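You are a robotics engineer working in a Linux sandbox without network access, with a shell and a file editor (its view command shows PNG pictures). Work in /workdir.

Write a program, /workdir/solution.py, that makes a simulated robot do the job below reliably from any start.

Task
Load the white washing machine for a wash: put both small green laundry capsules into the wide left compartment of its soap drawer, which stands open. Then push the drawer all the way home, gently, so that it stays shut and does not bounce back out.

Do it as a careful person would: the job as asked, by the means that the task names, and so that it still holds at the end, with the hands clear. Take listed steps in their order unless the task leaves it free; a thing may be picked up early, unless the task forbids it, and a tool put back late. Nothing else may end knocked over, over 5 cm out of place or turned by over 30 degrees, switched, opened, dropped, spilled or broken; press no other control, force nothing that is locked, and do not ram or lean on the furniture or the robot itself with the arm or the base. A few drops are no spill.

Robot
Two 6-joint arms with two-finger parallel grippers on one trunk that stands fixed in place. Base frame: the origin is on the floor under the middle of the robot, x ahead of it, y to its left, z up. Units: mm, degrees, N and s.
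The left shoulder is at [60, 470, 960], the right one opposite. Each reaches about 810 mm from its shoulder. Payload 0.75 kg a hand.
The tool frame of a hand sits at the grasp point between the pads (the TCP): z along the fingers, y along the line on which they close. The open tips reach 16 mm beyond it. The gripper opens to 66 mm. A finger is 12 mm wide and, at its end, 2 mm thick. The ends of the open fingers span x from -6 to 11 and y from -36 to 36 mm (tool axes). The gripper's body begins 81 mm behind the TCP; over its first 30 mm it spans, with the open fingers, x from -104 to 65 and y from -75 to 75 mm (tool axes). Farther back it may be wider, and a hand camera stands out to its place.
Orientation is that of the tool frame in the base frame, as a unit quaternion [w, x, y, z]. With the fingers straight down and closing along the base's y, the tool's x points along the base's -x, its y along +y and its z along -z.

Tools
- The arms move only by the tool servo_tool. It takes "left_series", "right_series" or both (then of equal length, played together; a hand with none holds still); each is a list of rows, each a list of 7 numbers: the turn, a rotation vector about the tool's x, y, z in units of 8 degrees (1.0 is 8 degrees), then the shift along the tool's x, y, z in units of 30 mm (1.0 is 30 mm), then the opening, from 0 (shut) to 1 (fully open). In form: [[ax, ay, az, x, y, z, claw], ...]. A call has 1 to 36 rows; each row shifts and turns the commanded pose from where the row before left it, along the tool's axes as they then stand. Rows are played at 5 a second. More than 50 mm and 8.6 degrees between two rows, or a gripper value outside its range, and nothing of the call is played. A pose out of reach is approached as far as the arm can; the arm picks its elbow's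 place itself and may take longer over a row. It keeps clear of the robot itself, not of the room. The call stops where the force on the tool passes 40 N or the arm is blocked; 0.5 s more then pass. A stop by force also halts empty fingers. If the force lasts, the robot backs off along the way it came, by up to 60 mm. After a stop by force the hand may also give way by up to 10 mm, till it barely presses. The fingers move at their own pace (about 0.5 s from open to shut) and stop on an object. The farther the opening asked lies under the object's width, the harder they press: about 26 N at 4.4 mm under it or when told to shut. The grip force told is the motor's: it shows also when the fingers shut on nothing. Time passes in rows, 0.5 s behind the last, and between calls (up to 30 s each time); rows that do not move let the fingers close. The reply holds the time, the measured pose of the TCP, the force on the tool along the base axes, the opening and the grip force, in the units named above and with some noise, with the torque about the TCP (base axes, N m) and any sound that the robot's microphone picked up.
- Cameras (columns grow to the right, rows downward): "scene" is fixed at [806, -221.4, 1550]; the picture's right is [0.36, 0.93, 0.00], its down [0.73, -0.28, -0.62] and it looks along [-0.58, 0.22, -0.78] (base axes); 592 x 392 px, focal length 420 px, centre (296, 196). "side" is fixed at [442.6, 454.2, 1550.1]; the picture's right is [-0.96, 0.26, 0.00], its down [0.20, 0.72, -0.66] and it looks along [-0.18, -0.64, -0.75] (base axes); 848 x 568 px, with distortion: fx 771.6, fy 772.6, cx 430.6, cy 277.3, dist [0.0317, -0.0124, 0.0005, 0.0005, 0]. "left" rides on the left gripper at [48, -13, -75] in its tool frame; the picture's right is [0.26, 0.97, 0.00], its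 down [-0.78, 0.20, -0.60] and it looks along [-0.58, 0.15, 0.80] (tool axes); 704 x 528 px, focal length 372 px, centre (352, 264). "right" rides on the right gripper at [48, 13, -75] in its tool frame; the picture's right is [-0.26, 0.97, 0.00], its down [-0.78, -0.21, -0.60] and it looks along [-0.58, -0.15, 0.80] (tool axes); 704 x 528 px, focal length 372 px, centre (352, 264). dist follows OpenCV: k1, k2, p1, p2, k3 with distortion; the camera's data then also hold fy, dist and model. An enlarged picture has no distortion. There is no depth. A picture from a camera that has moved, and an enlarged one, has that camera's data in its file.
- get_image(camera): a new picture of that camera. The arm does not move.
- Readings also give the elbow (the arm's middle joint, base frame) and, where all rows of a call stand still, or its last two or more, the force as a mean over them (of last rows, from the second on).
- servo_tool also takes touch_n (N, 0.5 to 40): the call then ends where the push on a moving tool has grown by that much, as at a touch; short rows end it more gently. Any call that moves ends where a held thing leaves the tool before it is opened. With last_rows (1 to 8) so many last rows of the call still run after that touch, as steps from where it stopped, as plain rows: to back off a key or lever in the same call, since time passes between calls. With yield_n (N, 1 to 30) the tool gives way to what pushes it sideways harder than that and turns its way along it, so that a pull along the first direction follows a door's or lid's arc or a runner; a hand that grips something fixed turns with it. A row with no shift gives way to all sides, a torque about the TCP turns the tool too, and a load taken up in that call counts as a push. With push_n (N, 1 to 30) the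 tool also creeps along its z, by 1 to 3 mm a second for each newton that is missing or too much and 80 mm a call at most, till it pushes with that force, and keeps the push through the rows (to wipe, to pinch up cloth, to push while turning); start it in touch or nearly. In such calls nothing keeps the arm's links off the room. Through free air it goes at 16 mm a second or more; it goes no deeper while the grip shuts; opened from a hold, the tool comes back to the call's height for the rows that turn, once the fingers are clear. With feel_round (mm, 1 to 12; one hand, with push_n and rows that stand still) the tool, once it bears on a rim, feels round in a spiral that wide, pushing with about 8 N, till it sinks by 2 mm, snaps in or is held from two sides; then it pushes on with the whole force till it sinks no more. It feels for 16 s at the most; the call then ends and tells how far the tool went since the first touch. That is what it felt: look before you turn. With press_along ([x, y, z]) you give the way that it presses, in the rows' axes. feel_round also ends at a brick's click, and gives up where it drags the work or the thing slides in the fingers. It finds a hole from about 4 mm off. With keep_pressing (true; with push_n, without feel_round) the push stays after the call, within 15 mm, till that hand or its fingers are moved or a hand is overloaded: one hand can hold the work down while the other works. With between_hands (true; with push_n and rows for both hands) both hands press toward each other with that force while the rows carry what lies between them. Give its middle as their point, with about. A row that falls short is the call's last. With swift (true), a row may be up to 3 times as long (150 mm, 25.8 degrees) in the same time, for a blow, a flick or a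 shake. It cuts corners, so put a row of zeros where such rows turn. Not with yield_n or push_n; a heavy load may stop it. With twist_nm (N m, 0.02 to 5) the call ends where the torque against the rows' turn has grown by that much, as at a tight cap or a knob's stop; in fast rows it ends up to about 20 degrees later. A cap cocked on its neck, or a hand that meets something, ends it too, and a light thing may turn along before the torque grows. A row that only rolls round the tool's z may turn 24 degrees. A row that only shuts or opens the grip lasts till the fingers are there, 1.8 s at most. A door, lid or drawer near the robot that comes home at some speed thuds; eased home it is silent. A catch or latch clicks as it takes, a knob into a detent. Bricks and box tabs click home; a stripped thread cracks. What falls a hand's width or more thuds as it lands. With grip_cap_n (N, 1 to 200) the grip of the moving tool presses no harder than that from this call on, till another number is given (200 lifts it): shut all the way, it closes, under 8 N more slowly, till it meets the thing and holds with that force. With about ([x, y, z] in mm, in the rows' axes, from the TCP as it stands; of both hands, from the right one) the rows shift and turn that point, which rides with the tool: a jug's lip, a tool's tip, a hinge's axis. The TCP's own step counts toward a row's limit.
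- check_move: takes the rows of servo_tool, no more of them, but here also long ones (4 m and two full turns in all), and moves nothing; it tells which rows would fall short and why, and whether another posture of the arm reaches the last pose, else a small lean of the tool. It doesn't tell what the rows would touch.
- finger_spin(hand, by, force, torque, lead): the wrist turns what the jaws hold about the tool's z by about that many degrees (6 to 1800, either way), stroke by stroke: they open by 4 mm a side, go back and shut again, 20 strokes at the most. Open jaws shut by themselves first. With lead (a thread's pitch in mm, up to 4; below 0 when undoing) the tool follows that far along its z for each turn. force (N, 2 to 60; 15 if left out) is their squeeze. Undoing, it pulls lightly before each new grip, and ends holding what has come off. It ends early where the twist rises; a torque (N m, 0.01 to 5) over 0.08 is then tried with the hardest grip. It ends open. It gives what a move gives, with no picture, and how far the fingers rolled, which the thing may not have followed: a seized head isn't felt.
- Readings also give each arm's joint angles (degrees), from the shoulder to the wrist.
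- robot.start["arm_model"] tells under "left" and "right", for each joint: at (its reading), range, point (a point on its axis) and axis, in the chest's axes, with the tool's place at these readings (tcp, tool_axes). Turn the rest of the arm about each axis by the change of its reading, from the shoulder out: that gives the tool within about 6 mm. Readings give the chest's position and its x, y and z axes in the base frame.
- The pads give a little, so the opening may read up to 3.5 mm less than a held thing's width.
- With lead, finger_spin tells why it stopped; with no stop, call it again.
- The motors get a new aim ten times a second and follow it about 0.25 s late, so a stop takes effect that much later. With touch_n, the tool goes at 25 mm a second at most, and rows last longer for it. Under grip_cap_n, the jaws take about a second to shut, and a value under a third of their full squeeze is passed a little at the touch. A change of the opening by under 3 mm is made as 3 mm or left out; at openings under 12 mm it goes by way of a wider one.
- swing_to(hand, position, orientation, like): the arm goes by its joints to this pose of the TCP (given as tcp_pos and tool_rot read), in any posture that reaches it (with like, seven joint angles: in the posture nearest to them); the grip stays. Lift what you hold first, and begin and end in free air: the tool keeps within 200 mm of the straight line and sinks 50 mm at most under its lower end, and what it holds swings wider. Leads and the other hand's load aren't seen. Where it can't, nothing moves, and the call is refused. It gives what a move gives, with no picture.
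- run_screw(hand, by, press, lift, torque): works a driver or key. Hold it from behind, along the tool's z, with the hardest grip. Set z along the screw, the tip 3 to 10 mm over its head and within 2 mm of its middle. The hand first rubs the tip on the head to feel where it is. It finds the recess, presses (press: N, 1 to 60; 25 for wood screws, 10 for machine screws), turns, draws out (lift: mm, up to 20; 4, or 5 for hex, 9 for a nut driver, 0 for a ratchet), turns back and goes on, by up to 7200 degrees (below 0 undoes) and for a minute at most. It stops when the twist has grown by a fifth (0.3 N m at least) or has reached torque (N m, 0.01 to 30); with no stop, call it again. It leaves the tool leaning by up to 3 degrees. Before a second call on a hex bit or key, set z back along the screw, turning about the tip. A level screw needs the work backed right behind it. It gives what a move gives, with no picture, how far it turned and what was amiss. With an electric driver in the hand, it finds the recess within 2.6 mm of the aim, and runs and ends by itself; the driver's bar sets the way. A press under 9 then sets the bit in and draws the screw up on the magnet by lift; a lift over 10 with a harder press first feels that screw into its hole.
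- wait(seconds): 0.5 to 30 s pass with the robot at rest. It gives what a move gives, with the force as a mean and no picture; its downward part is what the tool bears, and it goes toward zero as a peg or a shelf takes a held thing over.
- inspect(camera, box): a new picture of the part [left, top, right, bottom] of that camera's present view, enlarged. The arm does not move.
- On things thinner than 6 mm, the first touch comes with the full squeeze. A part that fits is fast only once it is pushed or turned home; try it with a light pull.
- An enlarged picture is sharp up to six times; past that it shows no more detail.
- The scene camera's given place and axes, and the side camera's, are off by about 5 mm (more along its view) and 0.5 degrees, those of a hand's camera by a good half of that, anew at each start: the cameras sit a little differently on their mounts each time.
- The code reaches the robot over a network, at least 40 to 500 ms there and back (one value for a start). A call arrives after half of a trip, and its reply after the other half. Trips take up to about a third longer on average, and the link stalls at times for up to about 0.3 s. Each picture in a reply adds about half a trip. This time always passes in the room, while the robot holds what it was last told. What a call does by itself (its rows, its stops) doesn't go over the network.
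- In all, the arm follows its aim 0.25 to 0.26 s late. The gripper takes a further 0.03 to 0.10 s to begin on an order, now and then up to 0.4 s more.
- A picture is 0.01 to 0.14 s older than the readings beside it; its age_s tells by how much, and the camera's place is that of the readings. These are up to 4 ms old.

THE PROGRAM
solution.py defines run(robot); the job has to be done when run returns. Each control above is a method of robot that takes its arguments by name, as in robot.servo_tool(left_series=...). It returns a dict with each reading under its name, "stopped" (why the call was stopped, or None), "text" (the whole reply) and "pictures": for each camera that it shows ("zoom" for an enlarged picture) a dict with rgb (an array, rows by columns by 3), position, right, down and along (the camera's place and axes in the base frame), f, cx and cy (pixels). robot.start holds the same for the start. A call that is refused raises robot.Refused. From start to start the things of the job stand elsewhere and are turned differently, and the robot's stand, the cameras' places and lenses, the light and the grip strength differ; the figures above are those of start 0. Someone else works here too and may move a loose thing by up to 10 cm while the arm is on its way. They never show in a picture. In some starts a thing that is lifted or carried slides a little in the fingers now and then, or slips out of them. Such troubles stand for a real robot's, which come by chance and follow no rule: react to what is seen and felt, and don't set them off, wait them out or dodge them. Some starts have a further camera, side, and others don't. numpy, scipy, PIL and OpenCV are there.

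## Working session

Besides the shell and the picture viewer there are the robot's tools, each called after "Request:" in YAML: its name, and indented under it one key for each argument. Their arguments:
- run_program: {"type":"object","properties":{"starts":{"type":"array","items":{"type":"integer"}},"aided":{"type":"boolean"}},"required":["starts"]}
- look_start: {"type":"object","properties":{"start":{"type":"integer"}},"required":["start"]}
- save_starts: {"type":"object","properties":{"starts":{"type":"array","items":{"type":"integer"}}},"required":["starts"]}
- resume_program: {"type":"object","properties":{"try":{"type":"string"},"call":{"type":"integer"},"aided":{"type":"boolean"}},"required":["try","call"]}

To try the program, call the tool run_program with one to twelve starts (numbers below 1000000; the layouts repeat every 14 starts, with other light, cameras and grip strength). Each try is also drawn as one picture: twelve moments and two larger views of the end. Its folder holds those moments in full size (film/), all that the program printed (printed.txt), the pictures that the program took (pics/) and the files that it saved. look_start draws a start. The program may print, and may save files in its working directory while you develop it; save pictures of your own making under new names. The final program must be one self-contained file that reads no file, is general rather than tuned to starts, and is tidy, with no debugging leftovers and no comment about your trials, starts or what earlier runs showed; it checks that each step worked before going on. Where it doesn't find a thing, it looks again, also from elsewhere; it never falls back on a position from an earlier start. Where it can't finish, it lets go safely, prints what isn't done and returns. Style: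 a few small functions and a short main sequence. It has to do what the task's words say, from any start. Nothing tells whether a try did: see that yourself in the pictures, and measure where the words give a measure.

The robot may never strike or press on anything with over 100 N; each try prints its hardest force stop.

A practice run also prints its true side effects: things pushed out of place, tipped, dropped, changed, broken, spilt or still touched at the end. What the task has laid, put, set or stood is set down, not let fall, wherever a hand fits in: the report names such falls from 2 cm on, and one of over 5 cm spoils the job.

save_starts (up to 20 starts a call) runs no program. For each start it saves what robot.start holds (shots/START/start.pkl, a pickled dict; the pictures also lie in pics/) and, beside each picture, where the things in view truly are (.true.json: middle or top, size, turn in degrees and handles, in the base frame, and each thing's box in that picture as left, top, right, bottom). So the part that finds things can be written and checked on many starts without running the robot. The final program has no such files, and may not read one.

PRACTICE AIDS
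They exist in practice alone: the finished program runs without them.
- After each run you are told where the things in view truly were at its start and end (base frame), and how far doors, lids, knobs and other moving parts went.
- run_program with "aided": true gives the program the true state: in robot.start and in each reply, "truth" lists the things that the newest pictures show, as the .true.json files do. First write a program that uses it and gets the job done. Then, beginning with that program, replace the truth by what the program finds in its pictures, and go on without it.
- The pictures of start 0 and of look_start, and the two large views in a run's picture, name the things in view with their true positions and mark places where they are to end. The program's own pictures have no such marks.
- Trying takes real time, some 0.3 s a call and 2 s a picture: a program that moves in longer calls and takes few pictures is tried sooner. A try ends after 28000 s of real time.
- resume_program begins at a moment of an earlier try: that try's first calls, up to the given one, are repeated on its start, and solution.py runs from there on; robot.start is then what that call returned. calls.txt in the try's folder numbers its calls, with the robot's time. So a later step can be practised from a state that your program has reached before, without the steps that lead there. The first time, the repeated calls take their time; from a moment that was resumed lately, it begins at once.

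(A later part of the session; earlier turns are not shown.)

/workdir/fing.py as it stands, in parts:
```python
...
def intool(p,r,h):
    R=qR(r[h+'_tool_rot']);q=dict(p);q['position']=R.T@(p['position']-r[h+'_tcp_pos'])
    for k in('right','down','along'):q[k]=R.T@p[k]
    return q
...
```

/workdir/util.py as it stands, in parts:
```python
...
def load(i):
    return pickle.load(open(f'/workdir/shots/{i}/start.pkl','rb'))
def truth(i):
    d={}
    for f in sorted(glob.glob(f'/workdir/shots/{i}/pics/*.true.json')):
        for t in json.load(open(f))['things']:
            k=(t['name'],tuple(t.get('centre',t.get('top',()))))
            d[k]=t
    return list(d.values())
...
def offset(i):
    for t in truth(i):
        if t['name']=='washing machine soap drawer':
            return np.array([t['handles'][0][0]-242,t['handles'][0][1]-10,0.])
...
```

View /workdir/v/a.png

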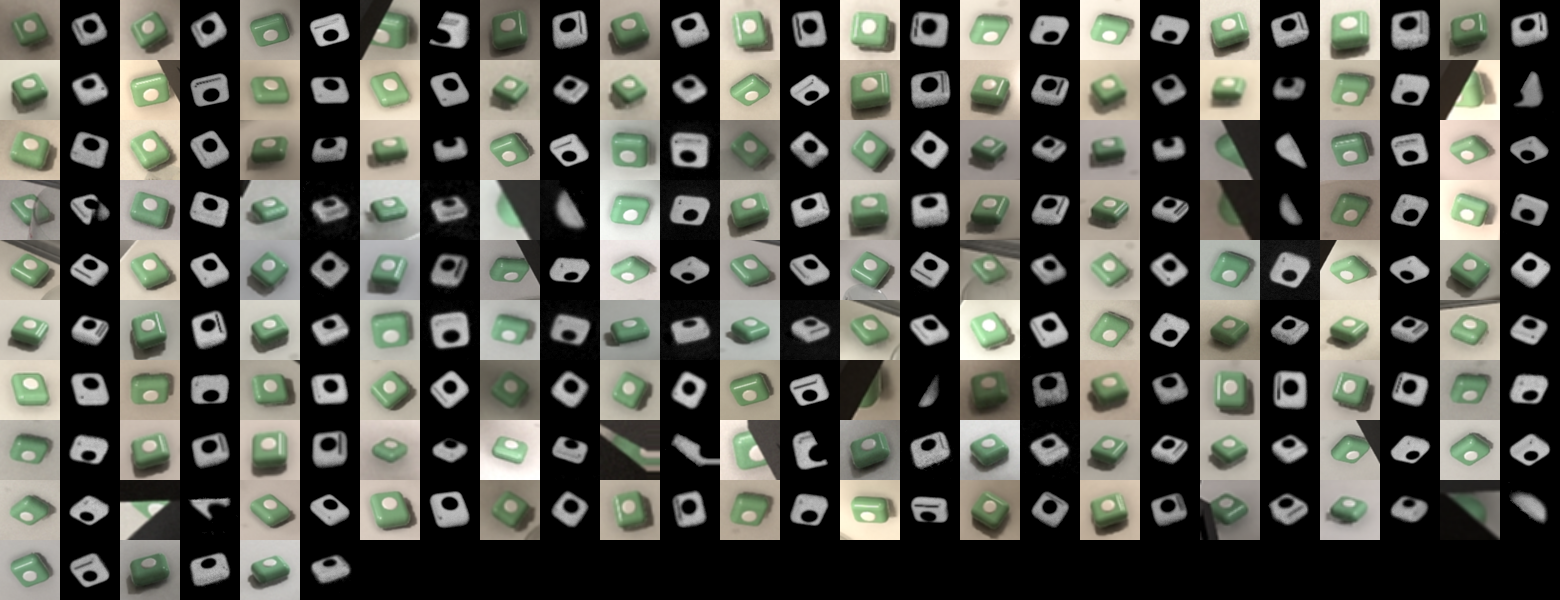

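```bash
cd /workdir
cat > see.py <<'E'
"""Loads two laundry capsules into the washer's soap drawer and eases the drawer shut.

Places are kept in the machine's frame (mm, degrees): the origin is on the floor under the front
edge of its top, in line with the middle of the wide compartment; x points into the machine, z up.
"""
import itertools
from collections import namedtuple

import cv2
import numpy as np
from numpy.linalg import inv, norm
from scipy.ndimage import maximum_filter
from scipy.spatial.transform import Rotation

# The washer. The drawer's parts are given as they lie when it is shut.
TOP_Z, RIM_Z, DIVIDER_Z, FLOOR_Z = 850.0, 814.2, 812.3, 741.0
TOP = np.array([[0, -528, 826], [560, 70, TOP_Z]])
PANEL = np.array([[-2.6, -146, 728], [17.5, 66.7, 824]])
TRAY = np.array([[19.3, -128.1, FLOOR_Z], [220, 42.9, RIM_Z]])
DIVIDERS_Y = (-42.9, -86.9)
EDGE_RADIUS, FULLY_OPEN = 6.0, 200.0

# The loose things: half sizes of a capsule, and (radius, height) outlines of what stands by.
CAPSULE, CAPSULE_RADIUS = np.array([21.0, 19.0, 9.0]), 6.5
JUG = ((50, 0), (60, 145))
JUG_HANDLE, JUG_HANDLE_OUT = ((8, 30), (8, 130)), 100
BOTTLE = ((36, 0), (36, 105), (17, 155), (17, 170))

# Outline edges of one open finger in the tool frame; the other is its mirror image.
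FINGER_EDGES = (((8.5, 33.1, 16.4), (-2.3, 33.1, 16.3)), ((-2.3, 33.1, 16.3), (-20.6, 38.1, -35)),
                ((8.3, 37.5, 12), (13.8, 49, -15)))

Capsule = namedtuple("Capsule", "centre yaw certainty")
X, Y, Z = np.eye(3)


# ---------------------------------------------------------------- geometry

def pose(at=(0, 0, 0), turn=(0, 0, 0)):
    """A 4 x 4 pose from a place and a rotation vector."""
    matrix = np.eye(4)
    matrix[:3, :3], matrix[:3, 3] = cv2.Rodrigues(np.radians(np.array(turn, float)))[0], at
    return matrix


def apply(matrix, points):
    return points @ matrix[:3, :3].T + matrix[:3, 3]


def turn_of(rotation):
    return Rotation.from_matrix(rotation).as_rotvec(degrees=True)


def unit(vectors):
    return vectors / (norm(vectors, axis=-1, keepdims=True) + 1e-9)


def level(degrees):
    """Level unit vectors with these headings."""
    angle = np.radians(degrees)
    return np.stack([np.cos(angle), np.sin(angle), 0 * angle], -1)


def grid(xs, ys, z):
    return np.stack(np.meshgrid(xs, ys, [z], indexing="ij"), -1)[:, :, 0].astype(float)


def refine(misfit, values, prior, spread, tolerance, weight=1.0):
    """One robust Gauss-Newton step on the misfit, with a Gaussian prior."""
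    errors = misfit(values)
    slopes = np.array([(misfit(values + step) - errors) / 0.01 for step in 0.01 * np.eye(len(values))])
    weighted, stiffness = slopes * weight / (tolerance ** 2 + errors ** 2), np.array(spread, float) ** -2
    return values - np.linalg.solve(weighted @ slopes.T + np.diag(stiffness),
                                    weighted @ errors + stiffness * (values - prior))


# ---------------------------------------------------------------- pictures

def camera_pose(picture):
    axes = Rotation.from_matrix(np.transpose([picture[k] for k in ("right", "down", "along")]))
    return pose(picture["position"], axes.as_rotvec(degrees=True))


class View:
    """A picture, the maps made from it, and its camera's pose."""

    def __init__(self, picture):
        self.camera, self.f = camera_pose(picture), picture["f"]
        self.centre = np.array([picture["cx"], picture["cy"]]) - 0.5
        rgb = np.array(picture["rgb"], np.float32)
        if "dist" in picture:
            lens, ideal = (np.array([[self.f, 0, self.centre[0]], [0, fy, self.centre[1]], [0, 0, 1]])
                           for fy in (picture["fy"], self.f))
            rgb = cv2.undistort(rgb, lens, np.array(picture["dist"], float), None, ideal)
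        self.shade = cv2.GaussianBlur(np.log(rgb.mean(2) + 20), (0, 0), 0.8)
        red, green, blue = cv2.split(cv2.GaussianBlur(rgb, (0, 0), 0.8))
        self.green = (green - np.maximum(red, blue)) / (np.maximum(green, 50) + 20)
        self.dark = cv2.dilate(np.float32(np.maximum(red, green) < 48), np.ones((7, 7)))
        dy, dx = np.gradient(self.shade)
        tensor = cv2.GaussianBlur(np.dstack([dy * dy - dx * dx, -2 * dx * dy, dx * dx + dy * dy]), (0, 0), 1.5)
        self.grain = tensor[..., :2] / (tensor[..., 2:] + 0.008 ** 2)

    @property
    def eye(self):
        return self.camera[:3, 3]

    def pixels(self, points, camera=None):
        local = apply(inv(self.camera if camera is None else camera), points)
        return self.centre + self.f * local[..., :2] / np.maximum(local[..., 2:], 1)

    def rays(self, pixels):
        return np.insert((pixels - self.centre) / self.f, 2, 1, axis=-1) @ self.camera[:3, :3].T

    def shows(self, pixels, margin=4):
        return ((pixels > margin) & (pixels < np.array(self.shade.shape[::-1]) - 1 - margin)).all(-1)

    @staticmethod
    def read(image, pixels):
        return cv2.remap(image, np.float32(np.clip(pixels, -9, 9999)), None, cv2.INTER_LINEAR)

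    def agreement(self, points, directions):
        """How well the picture's edges run along each row of model points (0 for none, up to 1)."""
        pixels = self.pixels(points)
        u, v = np.moveaxis(unit(self.pixels(points + directions) - pixels), -1, 0)
        grain = self.read(self.grain, pixels)
        return (grain[..., 0] * (u * u - v * v) + grain[..., 1] * 2 * u * v).mean(-1)


# ---------------------------------------------------------------- edge models

Edges = namedtuple("Edges", "points directions ridge sliding")


def sample_lines(lines, spacing):
    """Edge samples along lines (from, to, is a bright ridge, slides with the drawer)."""
    parts = []
    for start, end, ridge, sliding in lines:
        span = np.subtract(end, start)
        points = np.linspace(start, end, int(norm(span) / spacing) + 4)[1:-1]
        parts.append((points, *(np.array([each] * len(points)) for each in (unit(span), ridge, sliding))))
    return Edges(*map(np.concatenate, zip(*parts)))


def box_outline(box, eye):
    """The lines along which a box with rounded edges stands out, seen from the eye."""
    core = box + [[EDGE_RADIUS], [-EDGE_RADIUS]]
    for axis, i, j, side in itertools.product(range(3), (0, 1), (0, 1), (-1, 1)):
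        u, v = (axis + 1) % 3, (axis + 2) % 3
        ends = core.copy()
        ends[:, u], ends[:, v] = core[i, u], core[j, v]
        across = side * unit(np.cross(eye - ends[0], np.eye(3)[axis]))
        normal = side * unit(np.cross(eye - ends[0] - EDGE_RADIUS * across, np.eye(3)[axis]))
        if normal[u] * (i - 0.5) > 0 and normal[v] * (j - 0.5) > 0:
            yield ends + EDGE_RADIUS * normal


def hidden_by(box, points, eye):
    crossings = (box[:, None] - points) / (eye - points + 1e-9)
    return crossings.min(0).max(1).clip(0) < crossings.max(0).min(1).clip(max=1)


def machine_edges(eye, opening):
    """The edges of the washer's top and its drawer that can be seen from the eye."""
    panel, tray = PANEL - opening * X, TRAY - opening * X
    (front, right, _), (_, left, _) = tray
    walls = [(left, RIM_Z), (right, RIM_Z)] + [(y, DIVIDER_Z) for y in DIVIDERS_Y]
    lines = [((front + 10, y, z), (30, y, z), True, False) for y, z in walls]
    lines.append(((front, right + 10, RIM_Z), (front, left - 10, RIM_Z), True, True))
    lines += [(a, b, False, True) for a, b in box_outline(panel, eye)]
    lines += [(a, np.minimum(b, (300, 999, 999)), False, False) for a, b in box_outline(TOP, eye)
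              if a[0] < 20 and b[1] > 0 and b[2] == a[2]]
    edges = sample_lines(lines, 7)
    solids = [box + [[3], [-3]] for box in (TOP, panel, tray, TOP + [[20, 0, -800], [0, 0, -10]])]
    seen = ~np.any([hidden_by(box, edges.points, eye) for box in solids], 0)
    return Edges(*(part[seen] for part in edges))


def match_edges(view, edges, camera, reach):
    """For each edge sample: the nearest fitting pixel across it, its normal and a weight."""
    pixels = view.pixels(edges.points, camera)
    along = unit(view.pixels(edges.points + edges.directions, camera) - pixels)
    across, offsets = along @ [[0, 1], [-1, 0]], np.arange(-reach, reach + 0.1, 0.5 + (reach > 12))
    probes = pixels[:, None] + offsets[:, None] * across[:, None]
    width = np.where(edges.ridge, np.maximum(1.8, 2 * view.f / norm(edges.points - camera[:3, 3], axis=1)), 1)
    before, middle, after = (sum(view.read(view.shade, probes + (side * width[:, None] * across + k * along)[:, None])
                                 for k in (-2, 0, 2)) / 3 for side in (-1, 0, 1))
    ridge = 1.5 * (middle - np.maximum(before, after)) + 0.25 * (2 * middle - before - after)
    strength = np.where(edges.ridge[:, None], ridge, abs(before - after)) * view.shows(probes)
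    best = np.arange(len(pixels)), (strength * np.exp(-(offsets / reach) ** 2)).argmax(1)
    return probes[best], across, np.clip((strength[best] - 0.04) / 0.12, 0, 1) * (abs(offsets[best[1]]) < reach - 0.6)


def fit_edges(view, model, camera_for, values, prior, spread, reaches):
    """Fits six values that place the camera, and the drawer's opening, to a model's edges.

    Returns the values and how many edge samples agree with them.
    """
    for reach in reaches:
        opening, camera = values[6], camera_for(values[:6])
        edges = model(camera[:3, 3], opening)
        found, across, weight = match_edges(view, edges, camera, reach)

        def misfit(trial):
            points = edges.points - np.outer(edges.sliding, X) * (trial[6] - opening)
            return ((view.pixels(points, camera_for(trial[:6])) - found) * across).sum(1)

        for _ in range(2):
            values = refine(misfit, values, prior, spread, max(reach / 5, 0.8), 0.2 * weight)
    return values, weight[abs(misfit(values)) < 1.2].sum()


# ---------------------------------------------------------------- finding things

def align_fixed_view(view, machine, opening):
    """Moves a fixed camera's view into the machine's frame and trims it to the edges that it sees."""
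    rough, middle = inv(machine) @ view.camera, pose((-80, -40, RIM_Z))

    def camera_for(values):
        return middle @ pose(values[:3], values[3:]) @ inv(middle) @ rough

    prior = np.r_[np.zeros(6), opening]
    values, support = fit_edges(view, machine_edges, camera_for, prior, prior, (15, 15, 5, 0.4, 0.4, 3, 10),
                                np.array([18, 14, 10, 7, 5, 5]) * view.f / 900)
    return camera_for(values[:6]), values[6], support


def machine_guesses(view):
    """The likeliest poses of the machine in the base frame, from the drawer's edges in one view."""
    places, guesses = grid(np.arange(320, 650, 6), np.arange(-400, 480, 6), 0), []
    edges = Edges(*(part[::2] for part in machine_edges(view.eye - places.mean((0, 1)), 0.9 * FULLY_OPEN)))
    for yaw in (-12, -6, 0, 6, 12):
        turned = pose(turn=yaw * Z)
        scores = view.agreement(places.reshape(-1, 1, 3) + apply(turned, edges.points),
                                apply(turned, edges.directions)).reshape(places.shape[:2])
        peaks = scores == maximum_filter(scores, 5)
        guesses += [(score, (*place, yaw)) for score, place in zip(scores[peaks], places[peaks])]
    return [pose(guess[:3], guess[3] * Z) for _, guess in sorted(guesses, reverse=True)[:6]]


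def find_machine(views):
    """The machine's pose in the base frame and the drawer's opening, or None."""
    fits = [(*align_fixed_view(view, guess, 0.9 * FULLY_OPEN), view)
            for view in views for guess in machine_guesses(view)]
    camera, opening, support, view = max(fits, key=lambda fit: fit[2])
    if support < 110:
        return None
    found = view.camera @ inv(camera)
    return pose(apply(found, RIM_Z * Z) * (1, 1, 0), turn_of(found[:3, :3]) * Z), opening


def fit_capsule(view, outline, guess):
    """Fits a lying capsule to the lines that touch its outline in the picture."""
    outward = level(np.arange(0, 360, 7.5))[:, :2]
    touching = outline[(outline @ outward.T).argmax(0)] + 0.5 * outward
    free = view.shows(touching, 2) & (view.read(view.dark, (touching + 2 * outward)[None])[0] < 0.5)
    normals = unit(np.cross(view.rays(touching + outward @ [[0, 1], [-1, 0]]), view.rays(touching)))
    millimetres_per_pixel = norm(guess - view.eye) / view.f

    def misfit(values):
        axes = np.array([level(values[3]), level(values[3] + 90), Z])
        extent = abs(normals @ axes.T) @ (CAPSULE - CAPSULE_RADIUS) + CAPSULE_RADIUS
        return normals @ (values[:3] - view.eye) + extent

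    fits, tolerance = [], 0.4 + 0.5 * millimetres_per_pixel
    for yaw in range(0, 180, 30):
        values = prior = np.r_[guess, yaw]
        for scale in (8, 4, 2, 1, 1, 1):
            values = refine(misfit, values, prior, (99, 99, 5, 999), scale * tolerance, 0.3 * free)
        fits.append((np.mean(free / (1 + (misfit(values) / tolerance) ** 2)), *values))
    certainty, *centre, yaw = max(fits)
    return Capsule(np.array(centre), yaw, certainty)


def find_capsules(view):
    """The capsules that a view shows on the machine's top."""
    blobs = cv2.morphologyEx(np.uint8(view.green > 0.07), cv2.MORPH_CLOSE, np.ones((5, 5)))
    count, labels, stats, middles = cv2.connectedComponentsWithStats(blobs)
    capsules = []
    for label, ray in zip(range(1, count), view.rays(middles[1:])):
        depth = (TOP_Z + CAPSULE[2] - view.eye[2]) / min(ray[2], -1e-3)
        guess, size = view.eye + depth * ray, stats[label, cv2.CC_STAT_AREA] * (depth / view.f) ** 2
        if 250 < size < 5000 and np.all((guess > TOP[0] - 5)[:2] & (guess < TOP[1] + 5)[:2]):
            blob = labels == label
            outline = np.argwhere(blob & (view.green > 0.5 * np.percentile(view.green[blob], 70)))[:, ::-1]
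            capsules.append(fit_capsule(view, outline, guess))
    return [capsule for capsule in capsules if capsule.certainty > 0.3]


def upright_scores(views, outline, places, rings=True):
    """How well a round, upright thing with this outline fits the views at each of the places."""
    total, feet, around = 0, places.reshape(-1, 1, 3), np.arange(0, 360, 20)
    radii, heights = np.transpose(outline)
    up = np.linspace(heights[0], heights[-1], 14)[1:-1, None]
    wide, wider = np.interp(up, heights, radii), np.interp(up + 1, heights, radii)
    for view in views:
        side = unit(np.cross(feet - view.eye, Z))
        parts = [(feet + sign * wide * side + up * Z, sign * (wider - wide) * side + Z) for sign in (-1, 1)]
        if rings:
            parts += [(feet + radii[k] * level(around) + heights[k] * Z, level(around + 90)) for k in (0, -1)]
        scores = np.mean([view.agreement(*part) for part in parts], 0).reshape(places.shape[:-1])
        total += maximum_filter(scores, 3).clip(0) ** 2
    return total


def find_obstacles(views):
    """The jug, its handle and the bottle as upright cylinders: rows of x, y, radius and top."""
    def best(outline, places, rings=True):
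        scores = upright_scores(views, outline, places, rings)
        return places.reshape(-1, 3)[scores.argmax()]

    places = grid(np.arange(50, 500, 5), np.arange(TOP[0, 1] + 45, TOP[1, 1] - 40, 5), TOP_Z)
    bottle, jug = best(BOTTLE, places), best(JUG, places)
    handle = best(JUG_HANDLE, jug + JUG_HANDLE_OUT * level(np.arange(0, 360, 3)), rings=False)
    return np.array([[*bottle[:2], 38, TOP_Z + 170], [*jug[:2], 64, TOP_Z + 145],
                     [*(0.88 * handle + 0.12 * jug)[:2], 26, TOP_Z + 145]])
E
cat > test_see.py <<'E'
import sys,time,util,numpy as np
from see import *
import see
np.set_printoptions(precision=1,suppress=True,linewidth=220)
O=np.array([448.7,47.9,0])
def one(i):
    s=util.load(i);t0=time.time();T=util.truth(i);o=O+util.offset(i);out=''
    for cams in (('scene',),('side',)):
        vs=[View(s['pictures'][c]) for c in cams];r=find_machine(vs)
        if r is None: out+=f' {cams[0]} NONE |';continue
        m,op=r;v=vs[0];v.camera,_,sup=align_fixed_view(v,m,op)
        out+=f' {cams[0]} {(m[:3,3]-o)[:2]} yaw {turn_of(m[:3,:3])[2]:.1f} op {op:.0f} sup {sup:.0f}'
        for c in find_capsules(v):
            t=min((t for t in T if t['name']=='laundry capsule'),key=lambda t:norm(t['centre']-o-c.centre))
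            out+=f" {c.centre+o-t['centre']}{(c.yaw-t['yaw']+90)%180-90:.0f}/{c.certainty:.2f}"
        out+=' |'
    return f'{i}{out} {time.time()-t0:.0f}s'
if __name__=='__main__':
    from multiprocessing import Pool
    for r in Pool(2).imap(one,range(20)): print(r,flush=True)
E
python3 test_see.py
```

```text
0 scene [13.9 -0.8] yaw -0.1 op 178 sup 284 [-0.5 -0.6 -3. ]-17/0.38 [-0.9 -0.6 -3.3]9/0.36 | side [-5.  -0.3] yaw -0.3 op 179 sup 215 [ 2.1 -2.3 -3.3]-4/0.31 [ 0.7  0.7 -1.7]4/0.44 | 3s
1 scene [-4.4 11.3] yaw -0.1 op 181 sup 275 [ 0.2 -1.2 -2.8]88/0.46 [-0.5 -1.5 -2.5]-12/0.45 | side [ 0.7 -1.5] yaw -0.1 op 180 sup 221 [ 0.2 -3.2 -3.3]-12/0.37 [ 0.7  0.4 -1.9]89/0.44 | 2s
2 scene [ 1.4 -2.3] yaw -0.2 op 180 sup 239 [-0.7 -4.9 -2. ]69/0.43 [ 0.4 -1.7 -1.8]90/0.48 | side [-0.7  3.2] yaw 0.5 op 179 sup 174 [ 3.   1.8 -2.9]90/0.45 [ 2.2  1.7 -3.9]11/0.38 | 3s
3 scene [2.8 7.7] yaw -0.5 op 177 sup 191 [ 4.   4.5 -1.3]62/0.43 [-0.2  5.  -1.9]-11/0.47 | side [-1.1 -2.6] yaw -0.3 op 180 sup 218 [ 2.  -0.5 -2.2]89/0.46 [ 1.8  1.8 -0.6]-90/0.49 | 3s
4 scene [ -8.7 -24.1] yaw -1.0 op 185 sup 219 [ 3.6 -2.2 -1.8]-86/0.43 [ 3.   8.6 -1.6]55/0.37 | side [-4.4  2.1] yaw -0.4 op 181 sup 238 [-0.7  3.9 -4.9]5/0.34 [ 0.2  1.  -3.3]14/0.36 | 2s
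5 scene [0.4 4. ] yaw -0.7 op 177 sup 262 [ 4.5 -7.2 -3.1]90/0.43 [-0.5  3.6 -1.3]-86/0.55 | side [-2.  -0.9] yaw -0.3 op 181 sup 271 [-0.8  1.9 -2.7]87/0.48 [ 0.6  0.3 -3.5]-5/0.40 | 3s
6 scene [ 1.7 -1.8] yaw 0.6 op 178 sup 213 [ 2.  -4.4 -0.6]83/0.54 [ 4.2 -6.5 -1.5]-85/0.50 | side [-0.1 -1.3] yaw -0.2 op 180 sup 242 [-0.4  4.  -4.4]-85/0.44 [-0.1  1.6 -3.5]11/0.40 | 2s
7 scene [3.7 2.9] yaw 0.6 op 182 sup 267 [ 2.4  6.8 -2.5]-2/0.86 [ 2.6  1.7 -1.7]89/0.71 | side [3.3 5.2] yaw 0.2 op 180 sup 245 [-0.4  1.6 -1.1]-88/0.49 | 2s
8 scene [-4.9 -0.2] yaw -0.8 op 178 sup 262 [ 1.  -5.7 -3.3]-87/0.50 [-0.3  2.3 -1.5]3/0.44 | side [0.9 5.6] yaw -0.3 op 180 sup 228 [-1.1  4.6 -5.3]5/0.40 [-1.2  1.9 -4.4]13/0.38 | 3s
9 scene [ 1.7 -7.7] yaw -0.6 op 184 sup 247 [ 5.1 -0.  -3. ]2/0.65 [ 4.1  4.2 -3.9]-1/0.58 | side [-5.1  1.9] yaw 0.1 op 180 sup 227 [ 0.1  4.1 -5.1]-5/0.48 [ 1.2  0.5 -3.3]88/0.40 | 2s
10 scene [-6.  -1.4] yaw 0.1 op 181 sup 204 [ 0.2  1.9 -1.9]-86/0.60 [ 0.7  1.4 -1.8]-90/0.52 | side [-1.2  3.7] yaw -0.3 op 181 sup 231 [ 1.3 -1.7 -2.2]-90/0.48 [ 2.3 -1.7 -2.6]-88/0.47 | 2s
11 scene [-4.3 -5.1] yaw -1.1 op 186 sup 235 [-0.3 -3.4 -4.2]-0/0.60 [-1.3  6.7 -3.9]3/0.49 | side [-1.3  1.6] yaw 1.0 op 181 sup 254 [ 7.7 -6.  -4.1]-6/0.69 [ 7.3 -4.1 -5. ]-4/0.69 | 2s
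12 scene [-7.2 -5.3] yaw 0.7 op 180 sup 230 [-0.5  2.7 -4.1]74/0.42 [-1.1  2.9 -4.9]-6/0.42 | side [-1.1 -4.5] yaw -0.4 op 179 sup 220 [ 2.6 -6.  -3.7]-15/0.41 [ 3.1 -0.8 -2.7]-88/0.52 | 3s
13 scene [1.3 0.1] yaw 0.1 op 181 sup 231 [ 3.6  4.3 -4.1]3/0.55 [ 2.7  2.1 -4.7]-4/0.52 | side [3.9 7.9] yaw -0.3 op 180 sup 277 [-0.5  0.2 -2.8]-4/0.44 [-0.6 -0.2 -2.1]-90/0.43 | 3s
14 scene [-1.3 -1.1] yaw -0.3 op 179 sup 214 [ 0.7  0.8 -2.3]-14/0.42 [ 0.   2.  -3.5]4/0.41 | side [-4.4 -4.3] yaw -0.2 op 180 sup 235 [ 0.8  2.5 -1.2]1/0.39 | 3s
15 scene [-0.6  0.4] yaw -0.2 op 179 sup 285 [-1.1 -0.2 -2.6]12/0.46 [-0.8  0.5 -2.7]-89/0.41 | side [ 3.3 -7.7] yaw -0.3 op 182 sup 237 [ 0.4 -1.3 -1.9]12/0.39 [ 1.2  3.5 -1.4]86/0.47 | 3s
16 scene [-10.5  -9.2] yaw -0.5 op 179 sup 270 [ 1.1  2.1 -2.4]13/0.47 [ 3.3  1.6 -2.5]-90/0.53 | side [ 0.3 -1.8] yaw 0.3 op 180 sup 224 [-1.2 -5.6 -4.5]-5/0.43 [ 0.1 -2.8 -4.1]1/0.49 | 3s
17 scene [-5.9  3.1] yaw -0.4 op 178 sup 251 [ 3.2 -6.1 -3.6]-9/0.43 [ 2.4 -4.  -3.2]-11/0.48 | side [2.8 2.2] yaw -0.1 op 181 sup 248 [ 0.4  4.3 -4.7]-89/0.40 [-1.1  4.7 -5.9]-4/0.35 | 3s
18 scene [-0.9 15.6] yaw 0.0 op 180 sup 278 [-0.  -1.6 -1.3]-40/0.35 [-0.3 -2.1 -2.6]13/0.40 | side [-5.9  3. ] yaw -0.7 op 183 sup 276 [ 2.8  3.6 -1.2]-88/0.51 [ 1.1  2.2 -1.7]84/0.40 | 2s
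19 scene [ 6.3 -4.8] yaw -0.1 op 182 sup 247 [ 5.6 -5.8 -2.2]-88/0.61 [ 3.1  0.2 -1.1]1/0.52 | side [-2.1  6.1] yaw 0.0 op 181 sup 260 [ 0.4 -3.5 -3.1]90/0.54 [ 0.9 -2.6 -3.9]-2/0.48 | 2s
```

```bash
cd /workdir && ls -la && cat see.py
```

```text
total 21908
drwxr-xr-x  7 agent agent     4096 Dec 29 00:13 .
drwxr-xr-x 22 root  root      4096 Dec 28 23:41 ..
-rw-r--r--  1 agent agent     1659 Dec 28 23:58 ba.py
-rw-r--r--  1 agent agent      761 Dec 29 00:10 caps.py
-rw-r--r--  1 agent agent     1314 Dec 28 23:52 carve.py
-rw-r--r--  1 agent agent     3338 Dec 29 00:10 fing.py
-rw-r--r--  1 agent agent      833 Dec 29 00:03 handerr.py
-rw-r--r--  1 agent agent 22312731 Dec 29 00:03 hands1.pkl
-rw-r--r--  1 agent agent     1801 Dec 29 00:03 kin.py
-rw-r--r--  1 agent agent     5685 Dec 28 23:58 model0.py
drwxr-xr-x  2 agent agent     4096 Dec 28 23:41 pics
-rw-r--r--  1 agent agent     1611 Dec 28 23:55 probe_lib.py
drwxr-xr-x 10 agent agent     4096 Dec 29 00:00 runs
-rw-r--r--  1 agent agent    15409 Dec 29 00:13 see.py
drwxr-xr-x 22 agent agent     4096 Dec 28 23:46 shots
-rw-r--r--  1 agent agent     2961 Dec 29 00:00 solution.py
drwxr-xr-x  3 agent agent     4096 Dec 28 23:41 start0
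-rw-r--r--  1 agent agent      375 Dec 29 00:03 t1.py
-rw-r--r--  1 agent agent      603 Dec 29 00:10 t2.py
-rw-r--r--  1 agent agent      995 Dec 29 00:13 test_see.py
-rw-r--r--  1 agent agent     2016 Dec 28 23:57 util.py
drwxr-xr-x  2 agent agent     4096 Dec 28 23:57 v
-rw-r--r--  1 agent agent     3866 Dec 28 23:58 w0.pkl
-rw-r--r--  1 agent agent     4349 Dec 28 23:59 w1.pkl
"""Loads two laundry capsules into the washer's soap drawer and eases the drawer shut.

Places are kept in the machine's frame (mm, degrees): the origin is on the floor under the front
edge of its top, in line with the middle of the wide compartment; x points into the machine, z up.
"""
import itertools
from collections import namedtuple

import cv2
import numpy as np
from numpy.linalg import inv, norm
from scipy.ndimage import maximum_filter
from scipy.spatial.transform import Rotation

# The washer. The drawer's parts are given as they lie when it is shut.
TOP_Z, RIM_Z, DIVIDER_Z, FLOOR_Z = 850.0, 814.2, 812.3, 741.0
TOP = np.array([[0, -528, 826], [560, 70, TOP_Z]])
PANEL = np.array([[-2.6, -146, 728], [17.5, 66.7, 824]])
TRAY = np.array([[19.3, -128.1, FLOOR_Z], [220, 42.9, RIM_Z]])
DIVIDERS_Y = (-42.9, -86.9)
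EDGE_RADIUS, FULLY_OPEN = 6.0, 200.0

# The loose things: half sizes of a capsule, and (radius, height) outlines of what stands by.
CAPSULE, CAPSULE_RADIUS = np.array([21.0, 19.0, 9.0]), 6.5
JUG = ((50, 0), (60, 145))
JUG_HANDLE, JUG_HANDLE_OUT = ((8, 30), (8, 130)), 100
BOTTLE = ((36, 0), (36, 105), (17, 155), (17, 170))

# Outline edges of one open finger in the tool frame; the other is its mirror image.
FINGER_EDGES = (((8.5, 33.1, 16.4), (-2.3, 33.1, 16.3)), ((-2.3, 33.1, 16.3), (-20.6, 38.1, -35)),
                ((8.3, 37.5, 12), (13.8, 49, -15)))

Capsule = namedtuple("Capsule", "centre yaw certainty")
X, Y, Z = np.eye(3)


# ---------------------------------------------------------------- geometry

def pose(at=(0, 0, 0), turn=(0, 0, 0)):
    """A 4 x 4 pose from a place and a rotation vector."""
    matrix = np.eye(4)
    matrix[:3, :3], matrix[:3, 3] = cv2.Rodrigues(np.radians(np.array(turn, float)))[0], at
    return matrix


def apply(matrix, points):
    return points @ matrix[:3, :3].T + matrix[:3, 3]


def turn_of(rotation):
    return Rotation.from_matrix(rotation).as_rotvec(degrees=True)


def unit(vectors):
    return vectors / (norm(vectors, axis=-1, keepdims=True) + 1e-9)


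def level(degrees):
    """Level unit vectors with these headings."""
    angle = np.radians(degrees)
    return np.stack([np.cos(angle), np.sin(angle), 0 * angle], -1)


def grid(xs, ys, z):
    return np.stack(np.meshgrid(xs, ys, [z], indexing="ij"), -1)[:, :, 0].astype(float)


def refine(misfit, values, prior, spread, tolerance, weight=1.0):
    """One robust Gauss-Newton step on the misfit, with a Gaussian prior."""
    errors = misfit(values)
    slopes = np.array([(misfit(values + step) - errors) / 0.01 for step in 0.01 * np.eye(len(values))])
    weighted, stiffness = slopes * weight / (tolerance ** 2 + errors ** 2), np.array(spread, float) ** -2
    return values - np.linalg.solve(weighted @ slopes.T + np.diag(stiffness),
                                    weighted @ errors + stiffness * (values - prior))


# ---------------------------------------------------------------- pictures

def camera_pose(picture):
    axes = Rotation.from_matrix(np.transpose([picture[k] for k in ("right", "down", "along")]))
    return pose(picture["position"], axes.as_rotvec(degrees=True))


class View:
    """A picture, the maps made from it, and its camera's pose."""

    def __init__(self, picture):
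        self.camera, self.f = camera_pose(picture), picture["f"]
        self.centre = np.array([picture["cx"], picture["cy"]]) - 0.5
        rgb = np.array(picture["rgb"], np.float32)
        if "dist" in picture:
            lens, ideal = (np.array([[self.f, 0, self.centre[0]], [0, fy, self.centre[1]], [0, 0, 1]])
                           for fy in (picture["fy"], self.f))
            rgb = cv2.undistort(rgb, lens, np.array(picture["dist"], float), None, ideal)
        self.shade = cv2.GaussianBlur(np.log(rgb.mean(2) + 20), (0, 0), 0.8)
        red, green, blue = cv2.split(cv2.GaussianBlur(rgb, (0, 0), 0.8))
        self.green = (green - np.maximum(red, blue)) / (np.maximum(green, 50) + 20)
        self.dark = cv2.dilate(np.float32(np.maximum(red, green) < 48), np.ones((7, 7)))
        dy, dx = np.gradient(self.shade)
        tensor = cv2.GaussianBlur(np.dstack([dy * dy - dx * dx, -2 * dx * dy, dx * dx + dy * dy]), (0, 0), 1.5)
        self.grain = tensor[..., :2] / (tensor[..., 2:] + 0.008 ** 2)

    @property
    def eye(self):
        return self.camera[:3, 3]

    def pixels(self, points, camera=None):
        local = apply(inv(self.camera if camera is None else camera), points)
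        return self.centre + self.f * local[..., :2] / np.maximum(local[..., 2:], 1)

    def rays(self, pixels):
        return np.insert((pixels - self.centre) / self.f, 2, 1, axis=-1) @ self.camera[:3, :3].T

    def shows(self, pixels, margin=4):
        return ((pixels > margin) & (pixels < np.array(self.shade.shape[::-1]) - 1 - margin)).all(-1)

    @staticmethod
    def read(image, pixels):
        return cv2.remap(image, np.float32(np.clip(pixels, -9, 9999)), None, cv2.INTER_LINEAR)

    def agreement(self, points, directions):
        """How well the picture's edges run along each row of model points (0 for none, up to 1)."""
        pixels = self.pixels(points)
        u, v = np.moveaxis(unit(self.pixels(points + directions) - pixels), -1, 0)
        grain = self.read(self.grain, pixels)
        return (grain[..., 0] * (u * u - v * v) + grain[..., 1] * 2 * u * v).mean(-1)


# ---------------------------------------------------------------- edge models

Edges = namedtuple("Edges", "points directions ridge sliding")


def sample_lines(lines, spacing):
    """Edge samples along lines (from, to, is a bright ridge, slides with the drawer)."""
    parts = []
    for start, end, ridge, sliding in lines:
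        span = np.subtract(end, start)
        points = np.linspace(start, end, int(norm(span) / spacing) + 4)[1:-1]
        parts.append((points, *(np.array([each] * len(points)) for each in (unit(span), ridge, sliding))))
    return Edges(*map(np.concatenate, zip(*parts)))


def box_outline(box, eye):
    """The lines along which a box with rounded edges stands out, seen from the eye."""
    core = box + [[EDGE_RADIUS], [-EDGE_RADIUS]]
    for axis, i, j, side in itertools.product(range(3), (0, 1), (0, 1), (-1, 1)):
        u, v = (axis + 1) % 3, (axis + 2) % 3
        ends = core.copy()
        ends[:, u], ends[:, v] = core[i, u], core[j, v]
        across = side * unit(np.cross(eye - ends[0], np.eye(3)[axis]))
        normal = side * unit(np.cross(eye - ends[0] - EDGE_RADIUS * across, np.eye(3)[axis]))
        if normal[u] * (i - 0.5) > 0 and normal[v] * (j - 0.5) > 0:
            yield ends + EDGE_RADIUS * normal


def hidden_by(box, points, eye):
    crossings = (box[:, None] - points) / (eye - points + 1e-9)
    return crossings.min(0).max(1).clip(0) < crossings.max(0).min(1).clip(max=1)


def machine_edges(eye, opening):
    """The edges of the washer's top and its drawer that can be seen from the eye."""
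    panel, tray = PANEL - opening * X, TRAY - opening * X
    (front, right, _), (_, left, _) = tray
    walls = [(left, RIM_Z), (right, RIM_Z)] + [(y, DIVIDER_Z) for y in DIVIDERS_Y]
    lines = [((front + 10, y, z), (30, y, z), True, False) for y, z in walls]
    lines.append(((front, right + 10, RIM_Z), (front, left - 10, RIM_Z), True, True))
    lines += [(a, b, False, True) for a, b in box_outline(panel, eye)]
    lines += [(a, np.minimum(b, (300, 999, 999)), False, False) for a, b in box_outline(TOP, eye)
              if a[0] < 20 and b[1] > 0 and b[2] == a[2]]
    edges = sample_lines(lines, 7)
    solids = [box + [[3], [-3]] for box in (TOP, panel, tray, TOP + [[20, 0, -800], [0, 0, -10]])]
    seen = ~np.any([hidden_by(box, edges.points, eye) for box in solids], 0)
    return Edges(*(part[seen] for part in edges))


def match_edges(view, edges, camera, reach):
    """For each edge sample: the nearest fitting pixel across it, its normal and a weight."""
    pixels = view.pixels(edges.points, camera)
    along = unit(view.pixels(edges.points + edges.directions, camera) - pixels)
    across, offsets = along @ [[0, 1], [-1, 0]], np.arange(-reach, reach + 0.1, 0.5 + (reach > 12))
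    probes = pixels[:, None] + offsets[:, None] * across[:, None]
    width = np.where(edges.ridge, np.maximum(1.8, 2 * view.f / norm(edges.points - camera[:3, 3], axis=1)), 1)
    before, middle, after = (sum(view.read(view.shade, probes + (side * width[:, None] * across + k * along)[:, None])
                                 for k in (-2, 0, 2)) / 3 for side in (-1, 0, 1))
    ridge = 1.5 * (middle - np.maximum(before, after)) + 0.25 * (2 * middle - before - after)
    strength = np.where(edges.ridge[:, None], ridge, abs(before - after)) * view.shows(probes)
    best = np.arange(len(pixels)), (strength * np.exp(-(offsets / reach) ** 2)).argmax(1)
    return probes[best], across, np.clip((strength[best] - 0.04) / 0.12, 0, 1) * (abs(offsets[best[1]]) < reach - 0.6)


def fit_edges(view, model, camera_for, values, prior, spread, reaches):
    """Fits six values that place the camera, and the drawer's opening, to a model's edges.

    Returns the values and how many edge samples agree with them.
    """
    for reach in reaches:
        opening, camera = values[6], camera_for(values[:6])
        edges = model(camera[:3, 3], opening)
        found, across, weight = match_edges(view, edges, camera, reach)

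        def misfit(trial):
            points = edges.points - np.outer(edges.sliding, X) * (trial[6] - opening)
            return ((view.pixels(points, camera_for(trial[:6])) - found) * across).sum(1)

        for _ in range(2):
            values = refine(misfit, values, prior, spread, max(reach / 5, 0.8), 0.2 * weight)
    return values, weight[abs(misfit(values)) < 1.2].sum()


# ---------------------------------------------------------------- finding things

def align_fixed_view(view, machine, opening):
    """Moves a fixed camera's view into the machine's frame and trims it to the edges that it sees."""
    rough, middle = inv(machine) @ view.camera, pose((-80, -40, RIM_Z))

    def camera_for(values):
        return middle @ pose(values[:3], values[3:]) @ inv(middle) @ rough

    prior = np.r_[np.zeros(6), opening]
    values, support = fit_edges(view, machine_edges, camera_for, prior, prior, (15, 15, 5, 0.4, 0.4, 3, 10),
                                np.array([18, 14, 10, 7, 5, 5]) * view.f / 900)
    return camera_for(values[:6]), values[6], support


def machine_guesses(view):
    """The likeliest poses of the machine in the base frame, from the drawer's edges in one view."""
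    places, guesses = grid(np.arange(320, 650, 6), np.arange(-400, 480, 6), 0), []
    edges = Edges(*(part[::2] for part in machine_edges(view.eye - places.mean((0, 1)), 0.9 * FULLY_OPEN)))
    for yaw in (-12, -6, 0, 6, 12):
        turned = pose(turn=yaw * Z)
        scores = view.agreement(places.reshape(-1, 1, 3) + apply(turned, edges.points),
                                apply(turned, edges.directions)).reshape(places.shape[:2])
        peaks = scores == maximum_filter(scores, 5)
        guesses += [(score, (*place, yaw)) for score, place in zip(scores[peaks], places[peaks])]
    return [pose(guess[:3], guess[3] * Z) for _, guess in sorted(guesses, reverse=True)[:6]]


def find_machine(views):
    """The machine's pose in the base frame and the drawer's opening, or None."""
    fits = [(*align_fixed_view(view, guess, 0.9 * FULLY_OPEN), view)
            for view in views for guess in machine_guesses(view)]
    camera, opening, support, view = max(fits, key=lambda fit: fit[2])
    if support < 110:
        return None
    found = view.camera @ inv(camera)
    return pose(apply(found, RIM_Z * Z) * (1, 1, 0), turn_of(found[:3, :3]) * Z), opening


def fit_capsule(view, outline, guess):
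    """Fits a lying capsule to the lines that touch its outline in the picture."""
    outward = level(np.arange(0, 360, 7.5))[:, :2]
    touching = outline[(outline @ outward.T).argmax(0)] + 0.5 * outward
    free = view.shows(touching, 2) & (view.read(view.dark, (touching + 2 * outward)[None])[0] < 0.5)
    normals = unit(np.cross(view.rays(touching + outward @ [[0, 1], [-1, 0]]), view.rays(touching)))
    millimetres_per_pixel = norm(guess - view.eye) / view.f

    def misfit(values):
        axes = np.array([level(values[3]), level(values[3] + 90), Z])
        extent = abs(normals @ axes.T) @ (CAPSULE - CAPSULE_RADIUS) + CAPSULE_RADIUS
        return normals @ (values[:3] - view.eye) + extent

    fits, tolerance = [], 0.4 + 0.5 * millimetres_per_pixel
    for yaw in range(0, 180, 30):
        values = prior = np.r_[guess, yaw]
        for scale in (8, 4, 2, 1, 1, 1):
            values = refine(misfit, values, prior, (99, 99, 5, 999), scale * tolerance, 0.3 * free)
        fits.append((np.mean(free / (1 + (misfit(values) / tolerance) ** 2)), *values))
    certainty, *centre, yaw = max(fits)
    return Capsule(np.array(centre), yaw, certainty)


def find_capsules(view):
    """The capsules that a view shows on the machine's top."""
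    blobs = cv2.morphologyEx(np.uint8(view.green > 0.07), cv2.MORPH_CLOSE, np.ones((5, 5)))
    count, labels, stats, middles = cv2.connectedComponentsWithStats(blobs)
    capsules = []
    for label, ray in zip(range(1, count), view.rays(middles[1:])):
        depth = (TOP_Z + CAPSULE[2] - view.eye[2]) / min(ray[2], -1e-3)
        guess, size = view.eye + depth * ray, stats[label, cv2.CC_STAT_AREA] * (depth / view.f) ** 2
        if 250 < size < 5000 and np.all((guess > TOP[0] - 5)[:2] & (guess < TOP[1] + 5)[:2]):
            blob = labels == label
            outline = np.argwhere(blob & (view.green > 0.5 * np.percentile(view.green[blob], 70)))[:, ::-1]
            capsules.append(fit_capsule(view, outline, guess))
    return [capsule for capsule in capsules if capsule.certainty > 0.3]


def upright_scores(views, outline, places, rings=True):
    """How well a round, upright thing with this outline fits the views at each of the places."""
    total, feet, around = 0, places.reshape(-1, 1, 3), np.arange(0, 360, 20)
    radii, heights = np.transpose(outline)
    up = np.linspace(heights[0], heights[-1], 14)[1:-1, None]
    wide, wider = np.interp(up, heights, radii), np.interp(up + 1, heights, radii)
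    for view in views:
        side = unit(np.cross(feet - view.eye, Z))
        parts = [(feet + sign * wide * side + up * Z, sign * (wider - wide) * side + Z) for sign in (-1, 1)]
        if rings:
            parts += [(feet + radii[k] * level(around) + heights[k] * Z, level(around + 90)) for k in (0, -1)]
        scores = np.mean([view.agreement(*part) for part in parts], 0).reshape(places.shape[:-1])
        total += maximum_filter(scores, 3).clip(0) ** 2
    return total


def find_obstacles(views):
    """The jug, its handle and the bottle as upright cylinders: rows of x, y, radius and top."""
    def best(outline, places, rings=True):
        scores = upright_scores(views, outline, places, rings)
        return places.reshape(-1, 3)[scores.argmax()]

    places = grid(np.arange(50, 500, 5), np.arange(TOP[0, 1] + 45, TOP[1, 1] - 40, 5), TOP_Z)
    bottle, jug = best(BOTTLE, places), best(JUG, places)
    handle = best(JUG_HANDLE, jug + JUG_HANDLE_OUT * level(np.arange(0, 360, 3)), rings=False)
    return np.array([[*bottle[:2], 38, TOP_Z + 170], [*jug[:2], 64, TOP_Z + 145],
                     [*(0.88 * handle + 0.12 * jug)[:2], 26, TOP_Z + 145]])
```

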